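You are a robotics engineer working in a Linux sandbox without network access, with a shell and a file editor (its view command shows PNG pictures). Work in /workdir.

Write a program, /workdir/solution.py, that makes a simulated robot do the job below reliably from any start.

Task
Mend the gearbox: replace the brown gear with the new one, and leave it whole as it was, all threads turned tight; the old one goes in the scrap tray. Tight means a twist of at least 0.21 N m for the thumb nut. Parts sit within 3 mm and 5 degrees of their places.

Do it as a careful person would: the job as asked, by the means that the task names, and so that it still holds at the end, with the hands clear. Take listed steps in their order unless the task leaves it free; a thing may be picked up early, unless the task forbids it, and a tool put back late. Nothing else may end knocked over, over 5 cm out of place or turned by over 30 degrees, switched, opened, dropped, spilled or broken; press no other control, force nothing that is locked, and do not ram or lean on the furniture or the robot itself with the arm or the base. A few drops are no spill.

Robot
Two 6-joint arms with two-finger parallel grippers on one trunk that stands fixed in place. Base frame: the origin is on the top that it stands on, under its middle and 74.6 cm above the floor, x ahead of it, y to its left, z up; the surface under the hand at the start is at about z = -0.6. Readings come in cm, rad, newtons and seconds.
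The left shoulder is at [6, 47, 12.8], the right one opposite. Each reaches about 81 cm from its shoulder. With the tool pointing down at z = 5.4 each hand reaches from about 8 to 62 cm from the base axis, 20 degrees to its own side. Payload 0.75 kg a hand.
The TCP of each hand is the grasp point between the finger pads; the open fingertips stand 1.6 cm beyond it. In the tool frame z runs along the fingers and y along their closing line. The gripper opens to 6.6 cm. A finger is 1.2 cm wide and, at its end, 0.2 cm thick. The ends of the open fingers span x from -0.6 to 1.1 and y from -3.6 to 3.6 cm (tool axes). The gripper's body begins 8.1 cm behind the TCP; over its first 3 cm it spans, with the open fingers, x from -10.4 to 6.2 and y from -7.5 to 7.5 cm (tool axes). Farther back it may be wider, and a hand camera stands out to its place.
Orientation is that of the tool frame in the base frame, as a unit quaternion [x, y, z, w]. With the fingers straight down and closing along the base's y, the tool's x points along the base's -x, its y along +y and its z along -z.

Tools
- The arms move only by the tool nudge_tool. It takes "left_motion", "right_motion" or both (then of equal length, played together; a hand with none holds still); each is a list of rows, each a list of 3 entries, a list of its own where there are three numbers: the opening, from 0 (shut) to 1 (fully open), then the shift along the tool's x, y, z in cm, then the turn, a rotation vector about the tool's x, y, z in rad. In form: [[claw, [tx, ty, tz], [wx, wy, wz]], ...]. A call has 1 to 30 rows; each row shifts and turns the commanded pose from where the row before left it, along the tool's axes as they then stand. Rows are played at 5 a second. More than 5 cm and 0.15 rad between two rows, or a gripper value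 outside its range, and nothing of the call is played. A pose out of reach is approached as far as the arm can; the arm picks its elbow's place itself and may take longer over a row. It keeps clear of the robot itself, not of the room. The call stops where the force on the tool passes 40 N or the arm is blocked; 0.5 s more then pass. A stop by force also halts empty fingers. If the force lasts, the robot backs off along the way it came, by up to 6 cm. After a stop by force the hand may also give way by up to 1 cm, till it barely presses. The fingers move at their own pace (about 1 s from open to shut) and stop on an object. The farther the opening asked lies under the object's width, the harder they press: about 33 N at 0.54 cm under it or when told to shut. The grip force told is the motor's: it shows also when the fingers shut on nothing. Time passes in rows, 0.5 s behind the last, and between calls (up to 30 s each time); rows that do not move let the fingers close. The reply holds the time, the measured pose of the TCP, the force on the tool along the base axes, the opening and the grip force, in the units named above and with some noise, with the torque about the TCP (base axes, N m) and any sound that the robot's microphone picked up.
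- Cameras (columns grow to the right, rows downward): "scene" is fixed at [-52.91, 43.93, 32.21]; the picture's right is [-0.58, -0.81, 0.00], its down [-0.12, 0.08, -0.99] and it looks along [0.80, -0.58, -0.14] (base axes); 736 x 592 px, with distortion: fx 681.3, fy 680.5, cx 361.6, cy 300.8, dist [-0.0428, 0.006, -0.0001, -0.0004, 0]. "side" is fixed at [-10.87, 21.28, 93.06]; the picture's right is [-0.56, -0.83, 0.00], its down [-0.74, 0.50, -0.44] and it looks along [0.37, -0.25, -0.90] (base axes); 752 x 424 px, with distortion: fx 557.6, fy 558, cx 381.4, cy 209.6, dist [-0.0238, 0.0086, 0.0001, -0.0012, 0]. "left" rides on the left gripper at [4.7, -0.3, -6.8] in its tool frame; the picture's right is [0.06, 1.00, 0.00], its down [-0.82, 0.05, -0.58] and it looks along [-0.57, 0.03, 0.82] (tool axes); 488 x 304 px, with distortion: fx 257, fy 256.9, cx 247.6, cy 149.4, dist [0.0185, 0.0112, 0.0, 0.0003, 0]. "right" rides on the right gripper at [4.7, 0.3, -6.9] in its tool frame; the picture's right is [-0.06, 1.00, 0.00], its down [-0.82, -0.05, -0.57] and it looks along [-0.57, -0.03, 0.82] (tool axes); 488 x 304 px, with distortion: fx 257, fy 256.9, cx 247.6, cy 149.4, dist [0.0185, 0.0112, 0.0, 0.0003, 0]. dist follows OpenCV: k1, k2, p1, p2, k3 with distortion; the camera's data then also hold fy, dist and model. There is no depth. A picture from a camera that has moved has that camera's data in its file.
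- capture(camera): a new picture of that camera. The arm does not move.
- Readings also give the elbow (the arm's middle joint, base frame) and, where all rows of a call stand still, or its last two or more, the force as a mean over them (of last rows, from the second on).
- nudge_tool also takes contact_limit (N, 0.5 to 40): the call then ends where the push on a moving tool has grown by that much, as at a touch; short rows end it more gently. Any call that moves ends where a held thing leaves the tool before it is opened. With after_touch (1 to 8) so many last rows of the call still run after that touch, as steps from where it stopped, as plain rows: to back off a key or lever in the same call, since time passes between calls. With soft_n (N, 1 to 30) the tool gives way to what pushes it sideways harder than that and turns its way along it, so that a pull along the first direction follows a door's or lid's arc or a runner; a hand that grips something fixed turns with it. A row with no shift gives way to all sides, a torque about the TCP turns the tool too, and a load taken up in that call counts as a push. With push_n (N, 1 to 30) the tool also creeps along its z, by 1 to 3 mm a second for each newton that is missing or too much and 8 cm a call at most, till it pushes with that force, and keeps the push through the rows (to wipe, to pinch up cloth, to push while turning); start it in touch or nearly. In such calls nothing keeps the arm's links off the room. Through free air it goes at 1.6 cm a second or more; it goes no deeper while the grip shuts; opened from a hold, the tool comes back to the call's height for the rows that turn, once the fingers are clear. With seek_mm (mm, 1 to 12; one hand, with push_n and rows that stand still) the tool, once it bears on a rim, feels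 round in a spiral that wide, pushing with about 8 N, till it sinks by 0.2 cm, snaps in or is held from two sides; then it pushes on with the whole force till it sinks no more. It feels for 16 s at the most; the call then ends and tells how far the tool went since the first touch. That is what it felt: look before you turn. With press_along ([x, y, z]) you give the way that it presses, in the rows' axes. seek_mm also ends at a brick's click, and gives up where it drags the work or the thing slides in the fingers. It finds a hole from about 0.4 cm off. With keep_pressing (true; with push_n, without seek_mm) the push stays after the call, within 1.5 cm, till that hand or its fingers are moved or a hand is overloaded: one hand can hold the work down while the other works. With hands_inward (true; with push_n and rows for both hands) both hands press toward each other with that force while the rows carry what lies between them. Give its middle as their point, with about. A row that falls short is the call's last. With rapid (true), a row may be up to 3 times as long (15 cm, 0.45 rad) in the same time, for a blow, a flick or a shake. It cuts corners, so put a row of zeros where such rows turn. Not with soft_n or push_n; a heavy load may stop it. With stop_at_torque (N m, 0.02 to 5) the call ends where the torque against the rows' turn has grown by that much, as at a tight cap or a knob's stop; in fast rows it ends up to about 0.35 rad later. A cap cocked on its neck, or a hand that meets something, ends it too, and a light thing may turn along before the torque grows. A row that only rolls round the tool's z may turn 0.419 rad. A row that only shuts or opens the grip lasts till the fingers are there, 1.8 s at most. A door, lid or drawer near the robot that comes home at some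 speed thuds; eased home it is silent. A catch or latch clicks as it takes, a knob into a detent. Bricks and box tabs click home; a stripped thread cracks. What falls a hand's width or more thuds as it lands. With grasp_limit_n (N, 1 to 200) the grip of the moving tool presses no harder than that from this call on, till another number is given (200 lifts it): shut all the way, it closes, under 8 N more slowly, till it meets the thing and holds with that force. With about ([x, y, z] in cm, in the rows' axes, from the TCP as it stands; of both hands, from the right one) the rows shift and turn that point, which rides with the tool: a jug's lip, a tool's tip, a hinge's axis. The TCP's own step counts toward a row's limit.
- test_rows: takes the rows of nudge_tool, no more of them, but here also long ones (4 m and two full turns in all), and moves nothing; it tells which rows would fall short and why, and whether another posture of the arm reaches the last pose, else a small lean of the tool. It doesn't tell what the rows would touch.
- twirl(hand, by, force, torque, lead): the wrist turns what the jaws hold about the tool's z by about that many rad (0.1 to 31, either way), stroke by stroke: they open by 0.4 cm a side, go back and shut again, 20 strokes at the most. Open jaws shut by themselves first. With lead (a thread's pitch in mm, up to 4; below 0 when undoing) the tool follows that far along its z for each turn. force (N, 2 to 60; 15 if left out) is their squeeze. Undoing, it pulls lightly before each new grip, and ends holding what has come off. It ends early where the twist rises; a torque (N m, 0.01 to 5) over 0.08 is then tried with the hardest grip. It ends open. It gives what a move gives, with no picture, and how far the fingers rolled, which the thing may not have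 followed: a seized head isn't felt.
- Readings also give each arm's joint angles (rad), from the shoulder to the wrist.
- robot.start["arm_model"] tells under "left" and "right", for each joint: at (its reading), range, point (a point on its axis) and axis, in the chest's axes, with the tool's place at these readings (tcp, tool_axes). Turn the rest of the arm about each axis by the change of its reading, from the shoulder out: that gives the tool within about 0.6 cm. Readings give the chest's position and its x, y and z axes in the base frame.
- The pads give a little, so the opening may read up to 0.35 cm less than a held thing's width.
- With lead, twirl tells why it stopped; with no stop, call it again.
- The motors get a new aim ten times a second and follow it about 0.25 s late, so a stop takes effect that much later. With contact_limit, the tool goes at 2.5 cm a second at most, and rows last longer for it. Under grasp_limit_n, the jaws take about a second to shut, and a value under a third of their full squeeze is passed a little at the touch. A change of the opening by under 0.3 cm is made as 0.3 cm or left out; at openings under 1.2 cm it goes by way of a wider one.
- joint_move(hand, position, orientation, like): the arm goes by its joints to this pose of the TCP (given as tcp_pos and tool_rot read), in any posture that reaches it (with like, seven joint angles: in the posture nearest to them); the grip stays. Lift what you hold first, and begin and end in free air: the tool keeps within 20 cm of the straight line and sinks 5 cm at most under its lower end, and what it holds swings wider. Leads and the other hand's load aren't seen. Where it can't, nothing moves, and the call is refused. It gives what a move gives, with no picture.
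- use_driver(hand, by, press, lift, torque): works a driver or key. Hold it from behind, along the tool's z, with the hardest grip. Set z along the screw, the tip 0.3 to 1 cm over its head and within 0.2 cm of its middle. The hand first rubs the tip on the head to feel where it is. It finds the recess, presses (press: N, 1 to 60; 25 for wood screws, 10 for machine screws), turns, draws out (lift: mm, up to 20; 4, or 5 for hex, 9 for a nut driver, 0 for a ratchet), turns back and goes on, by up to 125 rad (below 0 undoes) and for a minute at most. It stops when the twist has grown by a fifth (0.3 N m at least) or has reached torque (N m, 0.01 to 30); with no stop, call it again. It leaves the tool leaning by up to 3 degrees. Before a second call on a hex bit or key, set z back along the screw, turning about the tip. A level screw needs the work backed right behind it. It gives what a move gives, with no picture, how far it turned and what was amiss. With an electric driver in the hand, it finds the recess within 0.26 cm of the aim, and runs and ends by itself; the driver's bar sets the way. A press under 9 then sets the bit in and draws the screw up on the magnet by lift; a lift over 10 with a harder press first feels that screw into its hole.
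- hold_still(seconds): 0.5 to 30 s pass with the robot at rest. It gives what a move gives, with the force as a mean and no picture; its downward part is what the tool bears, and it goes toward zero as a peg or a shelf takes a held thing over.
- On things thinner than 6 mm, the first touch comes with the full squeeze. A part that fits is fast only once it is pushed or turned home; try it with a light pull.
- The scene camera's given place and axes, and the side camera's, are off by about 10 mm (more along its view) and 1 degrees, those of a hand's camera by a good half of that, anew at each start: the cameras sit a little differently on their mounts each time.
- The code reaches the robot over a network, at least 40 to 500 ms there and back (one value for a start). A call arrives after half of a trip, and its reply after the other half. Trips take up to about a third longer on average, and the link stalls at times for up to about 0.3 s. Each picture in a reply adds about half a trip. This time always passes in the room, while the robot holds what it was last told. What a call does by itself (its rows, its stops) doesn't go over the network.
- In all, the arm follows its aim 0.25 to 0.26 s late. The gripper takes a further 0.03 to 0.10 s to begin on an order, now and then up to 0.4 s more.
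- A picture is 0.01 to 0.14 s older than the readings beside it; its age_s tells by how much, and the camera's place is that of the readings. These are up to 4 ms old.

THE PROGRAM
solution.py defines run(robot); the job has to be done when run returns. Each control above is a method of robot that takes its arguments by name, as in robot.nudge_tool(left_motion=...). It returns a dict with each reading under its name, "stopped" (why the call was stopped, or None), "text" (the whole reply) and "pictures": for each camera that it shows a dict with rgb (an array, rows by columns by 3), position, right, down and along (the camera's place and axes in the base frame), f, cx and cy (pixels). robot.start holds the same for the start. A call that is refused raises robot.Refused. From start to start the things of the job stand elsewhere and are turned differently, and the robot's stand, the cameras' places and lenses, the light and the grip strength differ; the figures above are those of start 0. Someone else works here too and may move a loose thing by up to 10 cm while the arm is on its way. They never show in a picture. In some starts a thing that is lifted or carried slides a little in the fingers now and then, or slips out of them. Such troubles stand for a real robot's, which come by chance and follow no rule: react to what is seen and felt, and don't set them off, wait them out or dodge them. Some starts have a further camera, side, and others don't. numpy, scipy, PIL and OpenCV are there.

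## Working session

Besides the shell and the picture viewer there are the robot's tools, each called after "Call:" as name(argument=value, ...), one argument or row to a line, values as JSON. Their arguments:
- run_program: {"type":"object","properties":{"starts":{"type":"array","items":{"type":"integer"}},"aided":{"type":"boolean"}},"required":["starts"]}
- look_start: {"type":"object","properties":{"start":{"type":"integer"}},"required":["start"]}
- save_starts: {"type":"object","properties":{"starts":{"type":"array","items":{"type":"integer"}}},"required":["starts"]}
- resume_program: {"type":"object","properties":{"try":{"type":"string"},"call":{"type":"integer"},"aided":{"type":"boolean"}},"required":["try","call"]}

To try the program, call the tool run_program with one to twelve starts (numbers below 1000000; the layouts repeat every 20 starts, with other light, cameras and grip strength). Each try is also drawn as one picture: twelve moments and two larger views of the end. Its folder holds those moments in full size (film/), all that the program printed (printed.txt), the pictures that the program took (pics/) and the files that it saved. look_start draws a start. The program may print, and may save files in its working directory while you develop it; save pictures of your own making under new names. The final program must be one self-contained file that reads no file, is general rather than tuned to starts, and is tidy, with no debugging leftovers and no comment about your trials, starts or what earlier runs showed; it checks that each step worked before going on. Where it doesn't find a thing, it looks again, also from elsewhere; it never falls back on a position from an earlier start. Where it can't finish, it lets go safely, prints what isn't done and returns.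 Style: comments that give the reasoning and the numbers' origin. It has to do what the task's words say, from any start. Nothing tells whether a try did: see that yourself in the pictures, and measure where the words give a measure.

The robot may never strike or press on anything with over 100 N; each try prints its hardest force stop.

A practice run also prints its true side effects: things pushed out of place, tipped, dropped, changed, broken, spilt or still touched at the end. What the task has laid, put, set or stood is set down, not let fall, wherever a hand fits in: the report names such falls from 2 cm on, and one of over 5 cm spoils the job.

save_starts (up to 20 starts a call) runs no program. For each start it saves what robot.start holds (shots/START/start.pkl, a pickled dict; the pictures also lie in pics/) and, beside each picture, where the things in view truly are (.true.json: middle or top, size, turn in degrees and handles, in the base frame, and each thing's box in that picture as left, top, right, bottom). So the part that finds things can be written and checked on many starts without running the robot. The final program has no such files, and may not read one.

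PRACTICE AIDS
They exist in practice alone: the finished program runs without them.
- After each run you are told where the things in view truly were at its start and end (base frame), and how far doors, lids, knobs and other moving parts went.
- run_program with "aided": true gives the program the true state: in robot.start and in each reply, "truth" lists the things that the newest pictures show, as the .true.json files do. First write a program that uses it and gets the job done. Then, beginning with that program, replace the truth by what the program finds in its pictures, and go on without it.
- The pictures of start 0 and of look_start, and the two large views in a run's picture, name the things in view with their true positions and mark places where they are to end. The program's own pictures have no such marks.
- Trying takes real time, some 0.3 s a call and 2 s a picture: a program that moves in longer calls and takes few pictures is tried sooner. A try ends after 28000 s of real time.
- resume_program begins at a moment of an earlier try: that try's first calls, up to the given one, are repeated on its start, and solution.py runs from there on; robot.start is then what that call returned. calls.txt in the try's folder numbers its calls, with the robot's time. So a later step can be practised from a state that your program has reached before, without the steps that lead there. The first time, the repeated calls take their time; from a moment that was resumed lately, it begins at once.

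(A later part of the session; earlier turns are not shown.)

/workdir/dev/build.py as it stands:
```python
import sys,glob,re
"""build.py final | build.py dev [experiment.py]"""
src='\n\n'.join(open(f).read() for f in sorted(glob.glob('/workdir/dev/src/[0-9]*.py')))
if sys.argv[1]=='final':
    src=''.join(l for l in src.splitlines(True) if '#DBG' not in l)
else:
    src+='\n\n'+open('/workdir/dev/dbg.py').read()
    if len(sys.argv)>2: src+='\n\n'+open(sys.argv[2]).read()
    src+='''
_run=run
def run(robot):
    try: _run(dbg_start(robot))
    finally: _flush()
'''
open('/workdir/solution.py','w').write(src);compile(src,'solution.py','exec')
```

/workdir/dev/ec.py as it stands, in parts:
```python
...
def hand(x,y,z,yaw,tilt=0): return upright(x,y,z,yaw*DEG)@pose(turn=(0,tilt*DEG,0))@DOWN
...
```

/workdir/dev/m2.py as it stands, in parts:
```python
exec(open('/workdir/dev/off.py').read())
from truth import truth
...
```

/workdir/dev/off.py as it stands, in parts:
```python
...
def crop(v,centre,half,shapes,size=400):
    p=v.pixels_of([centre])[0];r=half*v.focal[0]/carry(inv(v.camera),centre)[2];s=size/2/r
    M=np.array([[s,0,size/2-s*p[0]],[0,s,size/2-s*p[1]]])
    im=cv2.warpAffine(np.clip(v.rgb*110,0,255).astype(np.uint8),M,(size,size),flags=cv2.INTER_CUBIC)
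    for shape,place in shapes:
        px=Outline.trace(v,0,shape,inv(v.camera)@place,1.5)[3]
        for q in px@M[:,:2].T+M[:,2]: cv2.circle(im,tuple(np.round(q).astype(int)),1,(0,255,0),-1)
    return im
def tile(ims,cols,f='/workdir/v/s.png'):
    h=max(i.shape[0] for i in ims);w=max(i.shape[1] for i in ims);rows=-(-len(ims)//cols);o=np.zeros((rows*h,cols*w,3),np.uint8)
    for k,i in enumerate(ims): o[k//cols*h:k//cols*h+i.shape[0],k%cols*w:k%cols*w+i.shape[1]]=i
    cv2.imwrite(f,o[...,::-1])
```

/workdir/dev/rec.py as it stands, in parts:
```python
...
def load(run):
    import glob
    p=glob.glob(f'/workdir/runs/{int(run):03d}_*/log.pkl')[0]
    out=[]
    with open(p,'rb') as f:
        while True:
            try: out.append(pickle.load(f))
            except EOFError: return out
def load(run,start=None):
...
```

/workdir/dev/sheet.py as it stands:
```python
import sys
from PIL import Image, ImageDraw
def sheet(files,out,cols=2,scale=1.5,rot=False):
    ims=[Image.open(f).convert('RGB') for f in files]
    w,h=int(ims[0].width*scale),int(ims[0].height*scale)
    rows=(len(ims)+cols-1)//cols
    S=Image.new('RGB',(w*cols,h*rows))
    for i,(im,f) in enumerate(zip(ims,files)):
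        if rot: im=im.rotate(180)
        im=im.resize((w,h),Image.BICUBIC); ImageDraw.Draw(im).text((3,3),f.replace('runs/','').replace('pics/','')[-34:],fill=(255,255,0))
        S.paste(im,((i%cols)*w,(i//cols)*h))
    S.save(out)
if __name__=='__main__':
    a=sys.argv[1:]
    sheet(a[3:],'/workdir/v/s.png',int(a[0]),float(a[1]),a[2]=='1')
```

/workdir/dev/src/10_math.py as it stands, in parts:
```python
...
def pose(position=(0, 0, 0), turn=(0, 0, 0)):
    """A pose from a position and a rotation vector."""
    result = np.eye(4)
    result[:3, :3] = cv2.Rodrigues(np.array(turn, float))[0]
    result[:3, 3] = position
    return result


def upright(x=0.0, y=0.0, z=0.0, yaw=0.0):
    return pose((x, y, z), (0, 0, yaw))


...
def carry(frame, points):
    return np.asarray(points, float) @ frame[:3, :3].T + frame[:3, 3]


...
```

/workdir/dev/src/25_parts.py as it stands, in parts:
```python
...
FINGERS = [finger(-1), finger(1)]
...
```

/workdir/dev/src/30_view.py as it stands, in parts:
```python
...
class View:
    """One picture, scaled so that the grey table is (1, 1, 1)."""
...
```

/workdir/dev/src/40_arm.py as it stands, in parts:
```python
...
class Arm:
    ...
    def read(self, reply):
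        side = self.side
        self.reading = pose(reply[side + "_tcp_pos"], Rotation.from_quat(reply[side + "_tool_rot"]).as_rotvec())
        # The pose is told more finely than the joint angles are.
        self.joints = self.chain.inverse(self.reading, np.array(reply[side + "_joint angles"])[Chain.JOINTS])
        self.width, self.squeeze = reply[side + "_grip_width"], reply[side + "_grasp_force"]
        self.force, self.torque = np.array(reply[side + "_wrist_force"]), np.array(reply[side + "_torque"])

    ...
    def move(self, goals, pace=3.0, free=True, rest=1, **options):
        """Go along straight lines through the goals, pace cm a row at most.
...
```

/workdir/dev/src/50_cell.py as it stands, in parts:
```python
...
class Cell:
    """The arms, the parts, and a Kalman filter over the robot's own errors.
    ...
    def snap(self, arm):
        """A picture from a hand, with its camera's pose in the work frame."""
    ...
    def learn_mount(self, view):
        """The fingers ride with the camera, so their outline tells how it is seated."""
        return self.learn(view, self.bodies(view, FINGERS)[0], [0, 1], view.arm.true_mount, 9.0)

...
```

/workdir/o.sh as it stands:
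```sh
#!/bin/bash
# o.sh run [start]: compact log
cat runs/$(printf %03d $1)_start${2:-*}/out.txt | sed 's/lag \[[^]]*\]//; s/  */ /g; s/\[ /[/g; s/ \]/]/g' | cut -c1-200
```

View /workdir/v/s.png

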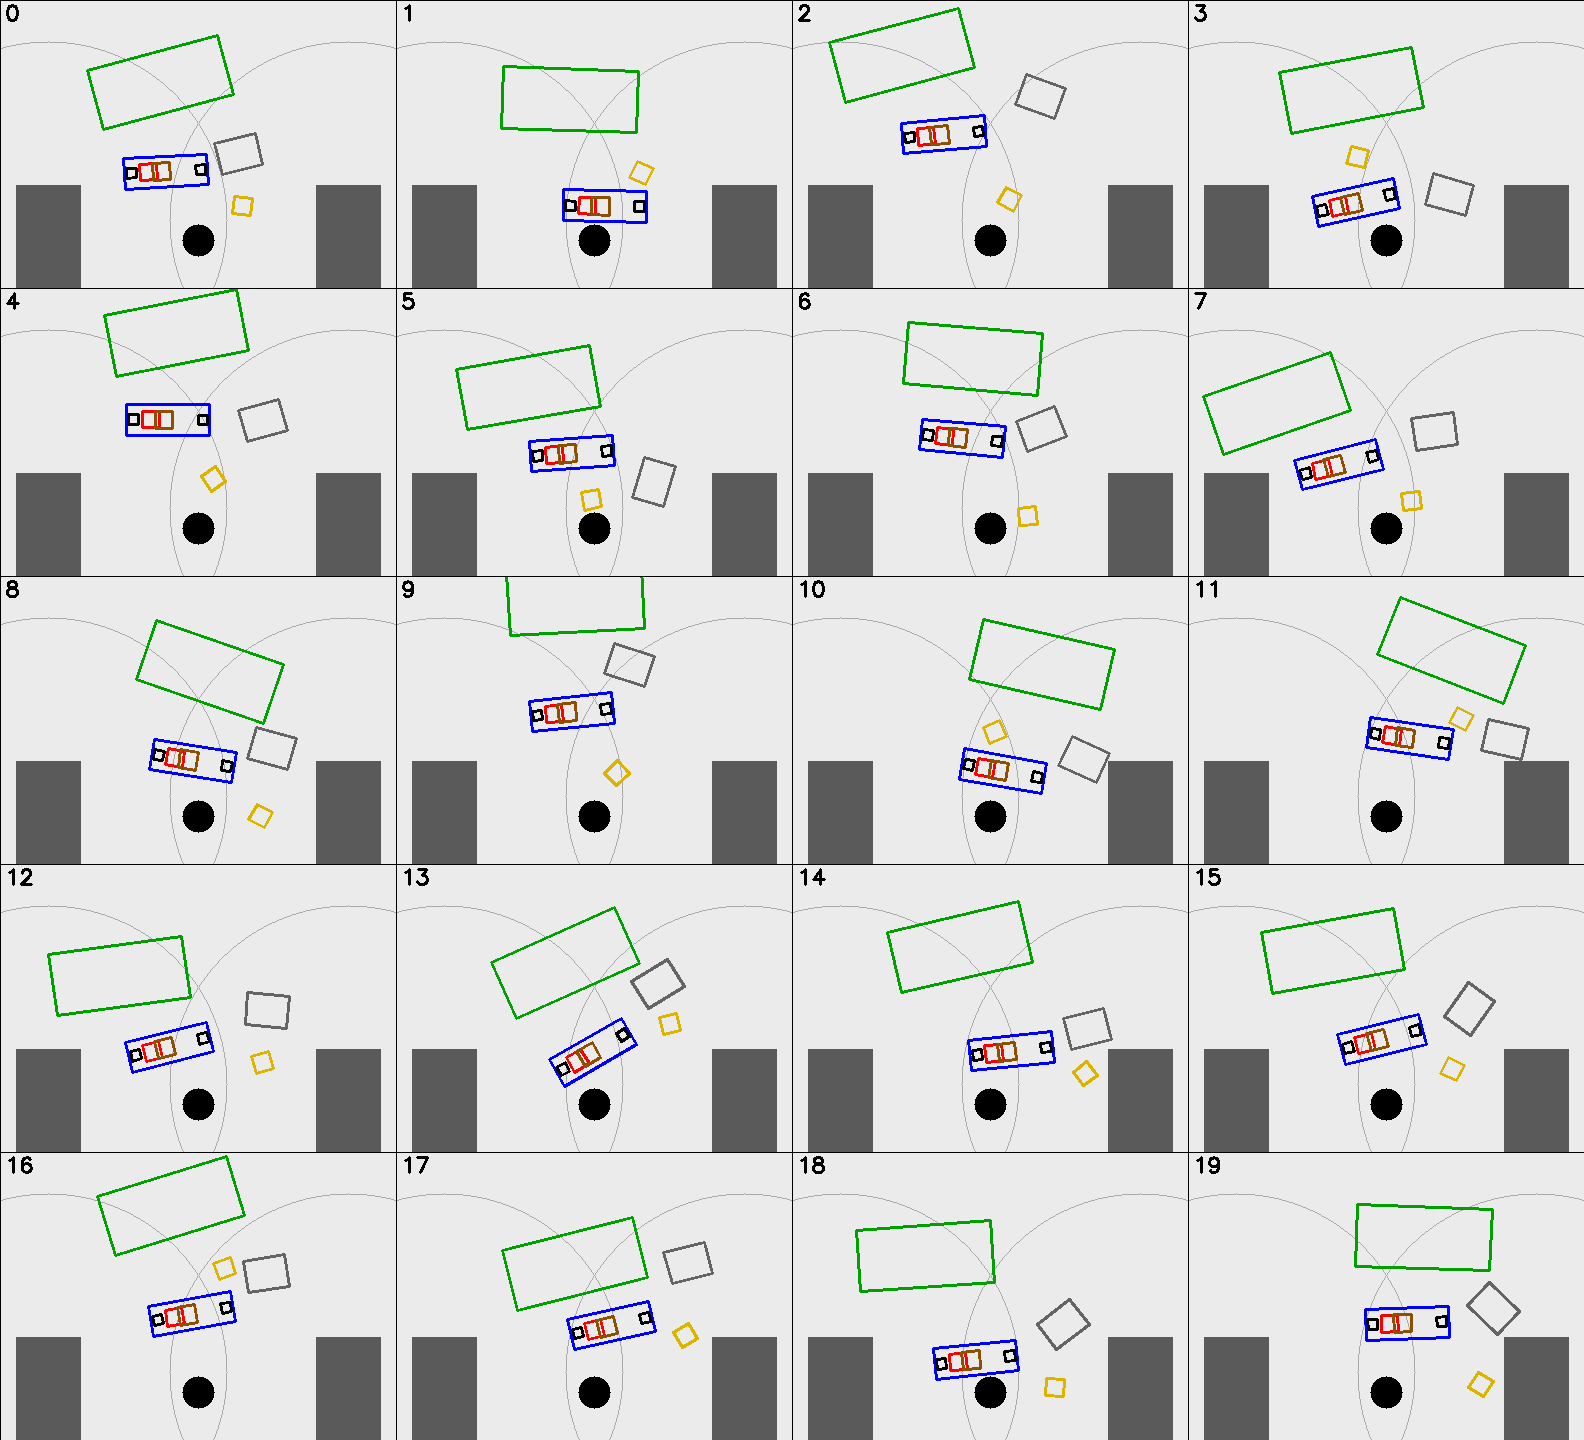

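```bash
cd /workdir/dev && cat > e1.py <<'E'
exec(open('/workdir/dev/ec.py').read())
def run(robot):
    c=Cell(robot)
    for A in c.arms:
        A.opening=1.3;A.move([hand(21,A.reading[1,3],31,0),hand(21,36*A.outward,31,0)],4)
    for A in c.arms:
        s=A.outward
        for g in (hand(22,29*s,31,0,20),hand(8,20*s,31,0,25),hand(22,8*s,31,0,20)):
            A.move(g,4,rest=2);v=c.snap(A);c.learn_mount(v)
        A.move(hand(21,36*s,31,0),4)
E
python3 build.py dev e1.py
```

```text
(no output)
```

Call:
run_program(
  starts=[1,5,9,13],
  aided=true,
)

```text
start 1: the program ran to its end; ended at 27 s after 16 calls; force stops 0; side effects: none; picture: runs/014_start1/film.png
truly, at the start (base frame, cm): brass pinion middle [10.7, 2.2, 3.2], turned -91.0 degrees; large gear middle [10.5, -7.9, 1.7], turned -91.0 degrees; new gear middle [20.9, -14.7, 0.3], turned -25.0 degrees; bridge bar middle [10.6, -3.3, 3.6], turned -91.0 degrees; hand wheel middle [10.7, 2.2, 6.9], turned -91.0 degrees; thumb nut middle [10.7, 7.5, 4.9], turned -91.0 degrees; thumb nut middle [10.5, -14.1, 4.9], turned -91.0 degrees; brown gear middle [10.6, -1.9, 1.7], turned -91.0 degrees; scrap top [3.2, -27.9, -0.5], turned -173.0 degrees; oil can middle [48.9, -53.8, 8.4], turned -79.0 degrees; leaflet middle [43.9, 7.6, 12.4], turned -92.0 degrees
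truly, at the end (base frame, cm): brass pinion middle [10.7, 2.2, 3.2], turned -91.0 degrees; large gear middle [10.5, -7.9, 1.7], turned -91.0 degrees; new gear middle [20.9, -14.7, 0.3], turned -25.0 degrees; bridge bar middle [10.6, -3.3, 3.6], turned -91.0 degrees; hand wheel middle [10.7, 2.2, 6.9], turned -91.0 degrees; thumb nut middle [10.7, 7.5, 4.9], turned -91.0 degrees; thumb nut middle [10.5, -14.1, 4.9], turned -91.0 degrees; brown gear middle [10.6, -1.9, 1.7], turned -91.0 degrees; scrap top [3.2, -27.9, -0.5], turned -173.0 degrees; scrap tray middle [3.2, -27.9, 0.4], turned -173.0 degrees; leaflet middle [43.9, 7.6, 12.4], turned -92.0 degrees; oil can middle [48.9, -53.8, 8.4], turned -79.0 degrees

start 5: the program ran to its end; ended at 27 s after 16 calls; force stops 0; side effects: none; picture: runs/014_start5/film.png
truly, at the start (base frame, cm): brass pinion middle [22.9, 12.4, 3.3], turned -86.0 degrees; large gear middle [23.6, 2.4, 1.8], turned -86.0 degrees; new gear middle [8.8, 0.9, 0.4], turned -169.0 degrees; bridge bar middle [23.3, 7.0, 3.7], turned -86.0 degrees; hand wheel middle [22.9, 12.4, 7.0], turned -86.0 degrees; thumb nut middle [22.5, 17.7, 5.0], turned -86.0 degrees; thumb nut middle [24.1, -3.8, 5.0], turned -86.0 degrees; brown gear middle [23.2, 8.4, 1.8], turned -86.0 degrees; scrap top [14.4, -18.6, -0.4], turned -16.0 degrees; leaflet middle [43.8, 20.6, 12.5], turned -80.0 degrees; scrap tray middle [14.4, -18.6, 0.5], turned -16.0 degrees
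truly, at the end (base frame, cm): brass pinion middle [22.9, 12.4, 3.3], turned -86.0 degrees; large gear middle [23.6, 2.4, 1.8], turned -86.0 degrees; new gear middle [8.8, 0.9, 0.4], turned -169.0 degrees; bridge bar middle [23.3, 7.0, 3.7], turned -86.0 degrees; hand wheel middle [22.9, 12.4, 7.0], turned -86.0 degrees; thumb nut middle [22.5, 17.7, 5.0], turned -86.0 degrees; thumb nut middle [24.1, -3.8, 5.0], turned -86.0 degrees; brown gear middle [23.2, 8.4, 1.8], turned -86.0 degrees; scrap top [14.4, -18.6, -0.4], turned -16.0 degrees; leaflet middle [43.8, 20.6, 12.5], turned -80.0 degrees; scrap tray middle [14.4, -18.6, 0.5], turned -16.0 degrees

start 9: the program ran to its end; ended at 28 s after 16 calls; force stops 0; side effects: none; picture: runs/014_start9/film.png
truly, at the start (base frame, cm): brass pinion middle [31.9, 12.5, 3.6], turned -84.0 degrees; large gear middle [32.9, 2.5, 2.2], turned -84.0 degrees; new gear middle [13.3, -7.0, 0.8], turned 44.0 degrees; bridge bar middle [32.4, 7.0, 4.0], turned -84.0 degrees; hand wheel middle [31.9, 12.5, 7.4], turned -84.0 degrees; thumb nut middle [31.4, 17.8, 5.4], turned -84.0 degrees; thumb nut middle [33.5, -3.7, 5.4], turned -84.0 degrees; brown gear middle [32.3, 8.5, 2.2], turned -84.0 degrees; scrap top [47.2, -11.0, 0.0], turned 72.0 degrees; scrap tray middle [47.2, -11.0, 0.8], turned 72.0 degrees; leaflet middle [67.2, 5.9, 12.9], turned -87.0 degrees
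truly, at the end (base frame, cm): brass pinion middle [31.9, 12.5, 3.6], turned -84.0 degrees; large gear middle [32.9, 2.5, 2.2], turned -84.0 degrees; new gear middle [13.3, -7.0, 0.8], turned 44.0 degrees; bridge bar middle [32.4, 7.0, 4.0], turned -84.0 degrees; hand wheel middle [31.9, 12.5, 7.4], turned -84.0 degrees; thumb nut middle [31.4, 17.8, 5.4], turned -84.0 degrees; thumb nut middle [33.5, -3.7, 5.4], turned -84.0 degrees; brown gear middle [32.3, 8.5, 2.2], turned -84.0 degrees; scrap top [47.2, -11.0, 0.0], turned 72.0 degrees

start 13: the program ran to its end; ended at 26 s after 16 calls; force stops 0; side effects: none; picture: runs/014_start13/film.png
truly, at the start (base frame, cm): brass pinion middle [13.5, 5.2, 3.2], turned -60.0 degrees; large gear middle [18.5, -3.6, 1.7], turned -60.0 degrees; new gear middle [25.0, -23.6, 0.3], turned 103.0 degrees; bridge bar middle [16.2, 0.4, 3.6], turned -60.0 degrees; hand wheel middle [13.5, 5.2, 6.9], turned -60.0 degrees; thumb nut middle [10.8, 9.7, 4.9], turned -60.0 degrees; thumb nut middle [21.6, -8.9, 4.9], turned -60.0 degrees; brown gear middle [15.5, 1.7, 1.7], turned -60.0 degrees; scrap top [37.6, -19.9, -0.5], turned -58.0 degrees; leaflet middle [44.1, 9.0, 12.4], turned -66.0 degrees; scrap tray middle [37.6, -19.9, 0.4], turned -58.0 degrees; oil can middle [75.0, -23.2, 8.4], turned -48.0 degrees
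truly, at the end (base frame, cm): brass pinion middle [13.5, 5.2, 3.2], turned -60.0 degrees; large gear middle [18.5, -3.6, 1.7], turned -60.0 degrees; new gear middle [25.0, -23.6, 0.3], turned 103.0 degrees; bridge bar middle [16.2, 0.4, 3.6], turned -60.0 degrees; hand wheel middle [13.5, 5.2, 6.9], turned -60.0 degrees; thumb nut middle [10.8, 9.7, 4.9], turned -60.0 degrees; thumb nut middle [21.6, -8.9, 4.9], turned -60.0 degrees; brown gear middle [15.5, 1.7, 1.7], turned -60.0 degrees; scrap top [37.6, -19.9, -0.5], turned -58.0 degrees; scrap tray middle [37.6, -19.9, 0.4], turned -58.0 degrees; leaflet middle [44.1, 9.0, 12.4], turned -66.0 degrees
```

```bash
cd /workdir && ./o.sh 14 1 | head -20; python3 dev/sheet.py 4 0.55 1 runs/014_start{1,5,9}/v*.jpg
```

```text
[4] learn [0, 1] px 59 hits 265 share 0.47 [0.25 0.46 -3.87] [-1.29 -0.03 -0.44]
[6] learn [0, 1] px 59 hits 269 share 0.48 [0.27 0.47 -3.83] [-1.18 -0.13 -0.4]
[8] learn [0, 1] px 59 hits 576 share 0.96 [0.41 -0.18 -2.38] [0.17 -0.82 -0.17]
[11] learn [0, 1] px 59 hits 296 share 0.85 [0.39 -0.12 0.55] [0.07 0.18 -0.43]
[13] learn [0, 1] px 4 hits 240 share 0.69 [-0.02 -0.03 -0.] [-0.04 0.07 -0.02]
[15] learn [0, 1] px 3 hits 259 share 0.73 [0. -0.02 0.02] [-0.01 -0.05 0.04]
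```

View /workdir/v/s.png

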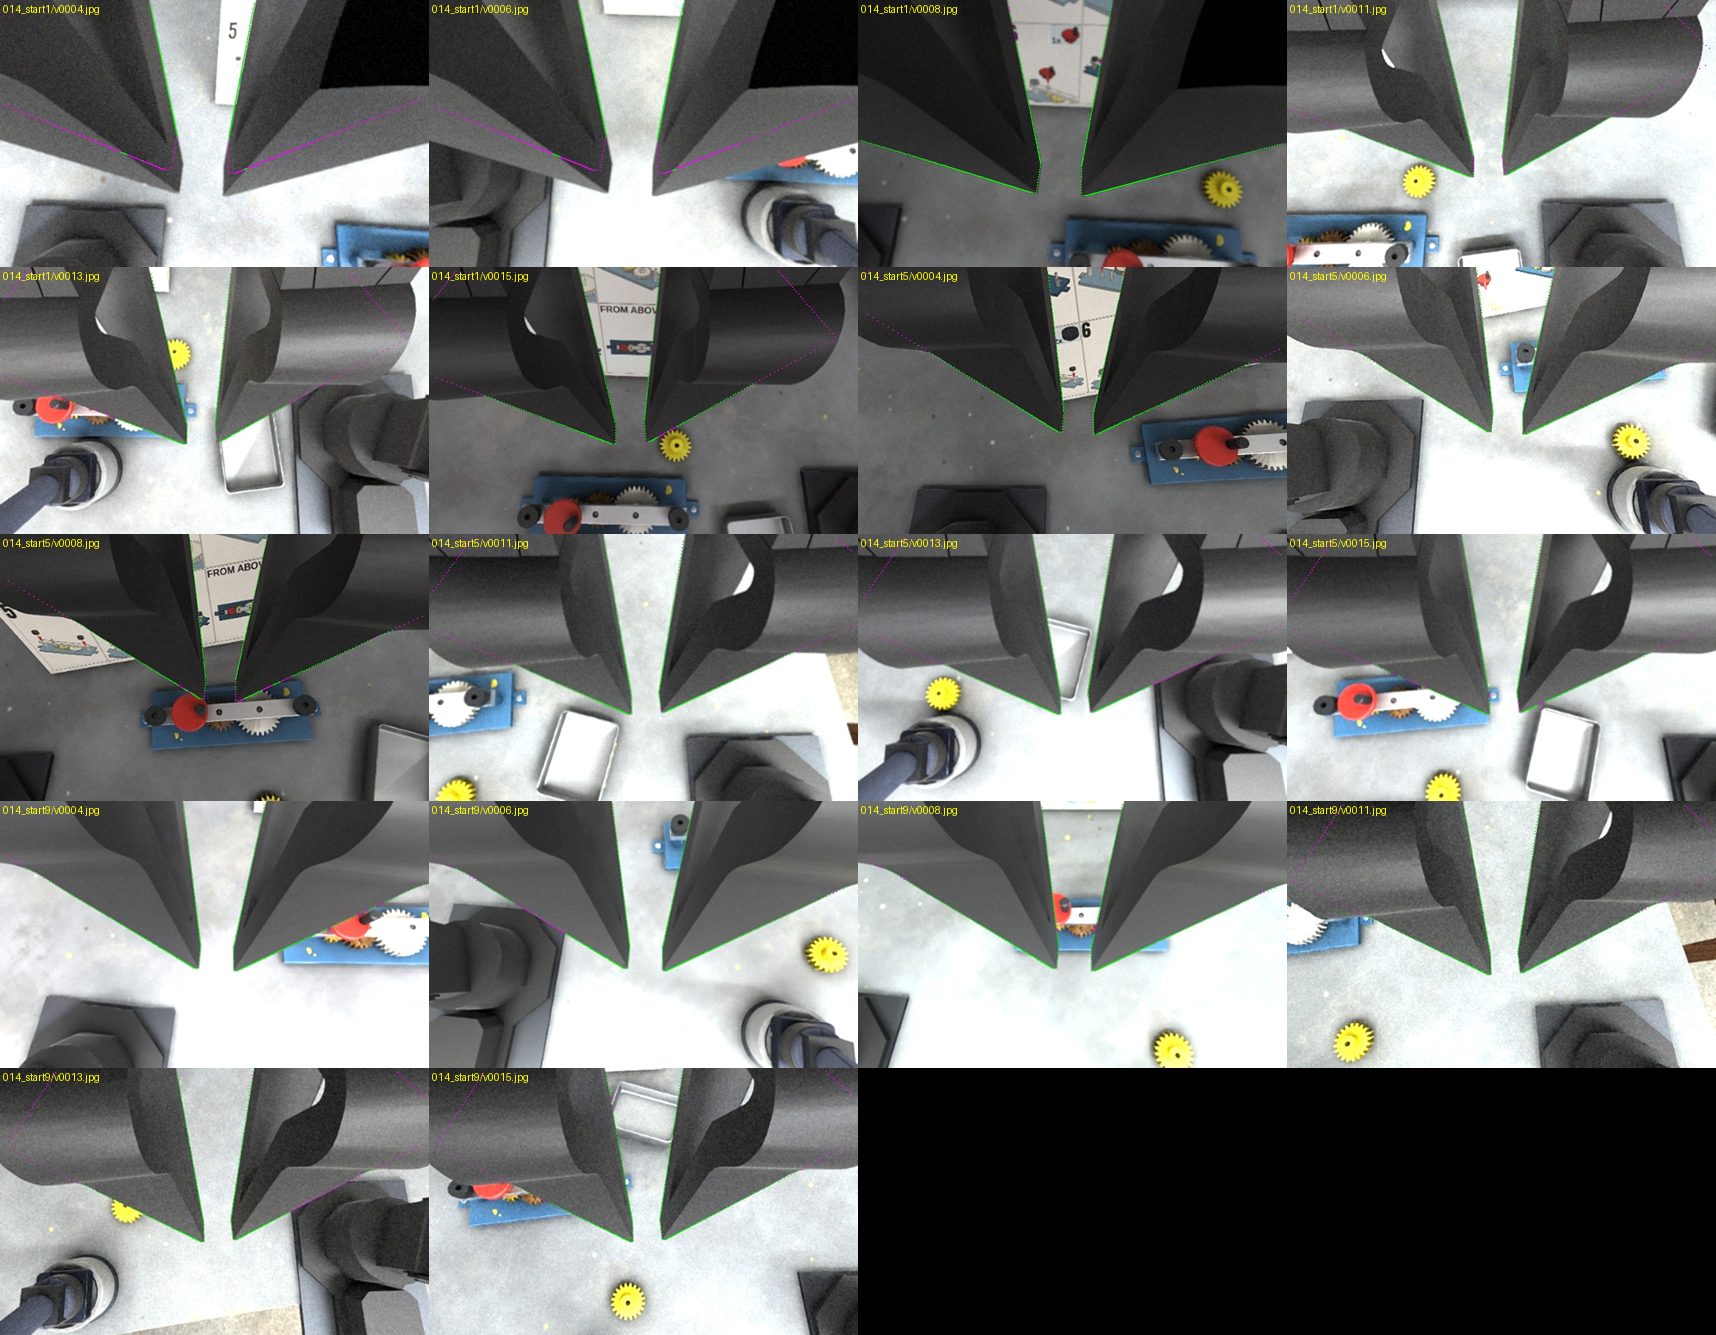

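```bash
cd /workdir/dev && cat > m3.py <<'E'
exec(open('/workdir/dev/off.py').read())
import pickle
class R0:
    def __init__(s,st): s.start=st
    def capture(s,camera): return s.start
Cell.ARM_DOUBT[13]=1.3
for s in range(20):
    st=pickle.load(open(f'/workdir/shots/{s}/start.pkl','rb'));o=''
    for i in (0,1):
        res=[]
        for z0 in(-2,0,2):
            c=Cell(R0(st));A=c.arms[i];c.state[A.mount.start+2]=z0;v=c.snap(A);ok=c.learn_mount(v);ol=v.drawn[-1]
            res.append((np.mean((ol.weights>0)&(abs(ol.offsets)<.9)),c.state[A.mount].copy()))
        b=max(res,key=lambda r:r[0]);o+=f"f{v.focal[0]:.0f} {v.size} {A.mounts[0][:3].round(1)} {np.round([r[0] for r in res],1)} {b[1][:3]} | "
    print(s,o.replace('  ',' '))
for s in (1,5,9):
    L=load(14,s);print([int(np.median(list(r['pictures'].values())[0]['rgb'][:60,150:340])) for n,k,r in L if n=='capture'])
L=load(13,16);print([(k['camera'][0],int(View(list(r['pictures'].values())[0]).grey.mean())) for n,k,r in L if n=='capture'])
E
python3 m3.py
```

```text
0 f257 [488 304] [ 4.8 -0.3 -6.8] [1. 1. 1.] [-0.2  0.15 0.03] | f257 [488 304] [ 4.8 0.3 -6.9] [1. 1. 0.4] [-0.06 -0.46 0.34] | 
1 f257 [488 304] [ 4.8 -0.3 -6.8] [0. 0.3 0.7] [-0.13 0.25 2.28] | f257 [488 304] [ 4.8 0.3 -6.9] [1. 1. 0.9] [-0.55 0.23 -0.84] | 
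2 f257 [488 304] [ 4.8 -0.2 -6.8] [1. 1. 0.3] [ 0.25 -0.26 -0.23] | f257 [488 304] [ 4.8 0.2 -7. ] [0.7 0.7 0.7] [-0.07 0.47 0.01] | 
3 f257 [488 304] [ 4.8 -0.3 -6.8] [0.7 0.9 0.9] [0.42 0.32 0.45] | f257 [488 304] [ 4.8 0.3 -6.9] [0.9 0.9 0.9] [ 0.04 0.25 -0.44] | 
4 f257 [488 304] [ 4.8 -0.3 -6.8] [0.2 0.9 0.9] [0.46 0.29 0.62] | f257 [488 304] [ 4.8 0.2 -7. ] [0.2 0.7 0.6] [-0.7  0.29 1. ] | 
5 f257 [488 304] [ 4.8 -0.3 -6.8] [0.9 0.9 0.2] [ 0.34 -0.31 -0.3 ] | f257 [488 304] [ 4.8 0.2 -7. ] [0.9 0.9 0.5] [ 0.3  0.18 -0.5 ] | 
6 f257 [488 304] [ 4.8 -0.3 -6.8] [1. 1. 1.] [ 0.28 -0.01 0.15] | f257 [488 304] [ 4.8 0.3 -6.9] [0.9 0.9 0.9] [ 0.22 0.14 -0.76] | 
7 f257 [488 304] [ 4.8 -0.3 -6.8] [1. 1. 1.] [0.14 0.1 0. ] | f257 [488 304] [ 4.8 0.3 -6.9] [0.9 0.9 0.9] [-0.11 -0.04 -0.2 ] | 
8 f257 [488 304] [ 4.8 -0.2 -6.8] [0.8 0.8 0.8] [-0.06 -0.23 0.96] | f257 [488 304] [ 4.8 0.2 -6.9] [1. 1. 1.] [-0.02 -0.04 0.06] | 
9 f257 [488 304] [ 4.8 -0.3 -6.9] [1. 1. 1.] [ 0.17 -0.45 0.59] | f257 [488 304] [ 4.8 0.2 -6.9] [1. 1. 0.5] [ 0.3 -0.09 -0.53] | 
10 f257 [488 304] [ 4.8 -0.3 -6.8] [1. 1. 1.] [ 0.37 -0.  -0.48] | f257 [488 304] [ 4.8 0.2 -6.9] [0.4 0.9 0.9] [-0.01 -0.18 2.33] | 
11 f257 [488 304] [ 4.8 -0.2 -6.8] [0.9 0.9 0.9] [ 0.06 -0.32 0.9 ] | f257 [488 304] [ 4.8 0.2 -6.9] [1. 1. 0.5] [-0.54 -0.11 -0.29] | 
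12 f257 [488 304] [ 4.8 -0.2 -6.9] [0.9 1. 1. ] [-0.42 -0.02 0.08] | f257 [488 304] [ 4.8 0.2 -6.9] [0.9 0.9 0.2] [-0.4 -0.59 -0.66] | 
13 f257 [488 304] [ 4.8 -0.3 -6.9] [1. 1. 0.5] [ 0.29 -0.16 -0.4 ] | f257 [488 304] [ 4.8 0.3 -6.9] [0.9 0.9 0.9] [-0.23 0.49 0.12] | 
14 f257 [488 304] [ 4.8 -0.2 -6.8] [1. 1. 1.] [-0.16 0.09 0.11] | f257 [488 304] [ 4.8 0.2 -6.9] [0.9 0.9 0.9] [-0.19 0.19 0.29] | 
15 f257 [488 304] [ 4.8 -0.3 -6.8] [0.3 1. 1. ] [ 0.58 0.23 -0.42] | f257 [488 304] [ 4.8 0.3 -6.9] [0.9 0.9 0.9] [0.3 0.  0.55] | 
16 f257 [488 304] [ 4.8 -0.2 -6.8] [0.3 1. 1. ] [-0.57 0.13 0.56] | f257 [488 304] [ 4.8 0.3 -7. ] [1. 1. 1.] [-0.22 -0.2  0.51] | 
17 f257 [488 304] [ 4.8 -0.2 -6.8] [1. 1. 0.] [-0.09 -0.21 -1.15] | f257 [488 304] [ 4.8 0.3 -7. ] [0.9 0.9 0.9] [-0.06 0.4 -0.58] | 
18 f257 [488 304] [ 4.8 -0.2 -6.8] [0.9 0.9 0.4] [-0.09 -0.16 -1.3 ] | f257 [488 304] [ 4.6 0.2 -6.6] [1. 1. 0.] [-0.07 -0.44 -1.69] | 
19 f257 [488 304] [ 4.8 -0.3 -6.9] [0.9 0.9 0.9] [ 0.26 -0.07 -0.33] | f257 [488 304] [ 4.8 0.2 -6.9] [1. 1. 1.] [ 0.11 -0.23 0.46] | 
[93, 134, 82, 89, 142, 93]
[98, 128, 108, 86, 122, 100]
[112, 138, 118, 109, 120, 117]
[('r', 84), ('r', 85), ('r', 94), ('r', 58), ('r', 78), ('r', 107), ('r', 111), ('r', 91), ('r', 102), ('r', 99), ('r', 101), ('l', 97), ('l', 106), ('l', 110), ('l', 108), ('l', 112), ('l', 101), ('l', 90), ('l', 112), ('l', 121), ('l', 114)]
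```

```bash
cd /workdir/dev && cat > m4.py <<'E'
exec(open('/workdir/dev/off.py').read())
import pickle
ims=[]
for s in (0,2,5):
    st=pickle.load(open(f'/workdir/shots/{s}/start.pkl','rb'));v=View(st['pictures']['scene'])
    for side in('left','right'):
        T=pose(st[side+'_tcp_pos'],Rotation.from_quat(st[side+'_tool_rot']).as_rotvec())
        v.rgb=v.rgb**.5*1.5 if side=='left' else v.rgb
        ims.append(crop(v,carry(T,(0,0,-8)),14,[(f,T@upright(y=k*3.3)) for f,k in zip(FINGERS,(-1,1))],500))
tile(ims,3)
E
python3 m4.py
```

```text
(no output)
```

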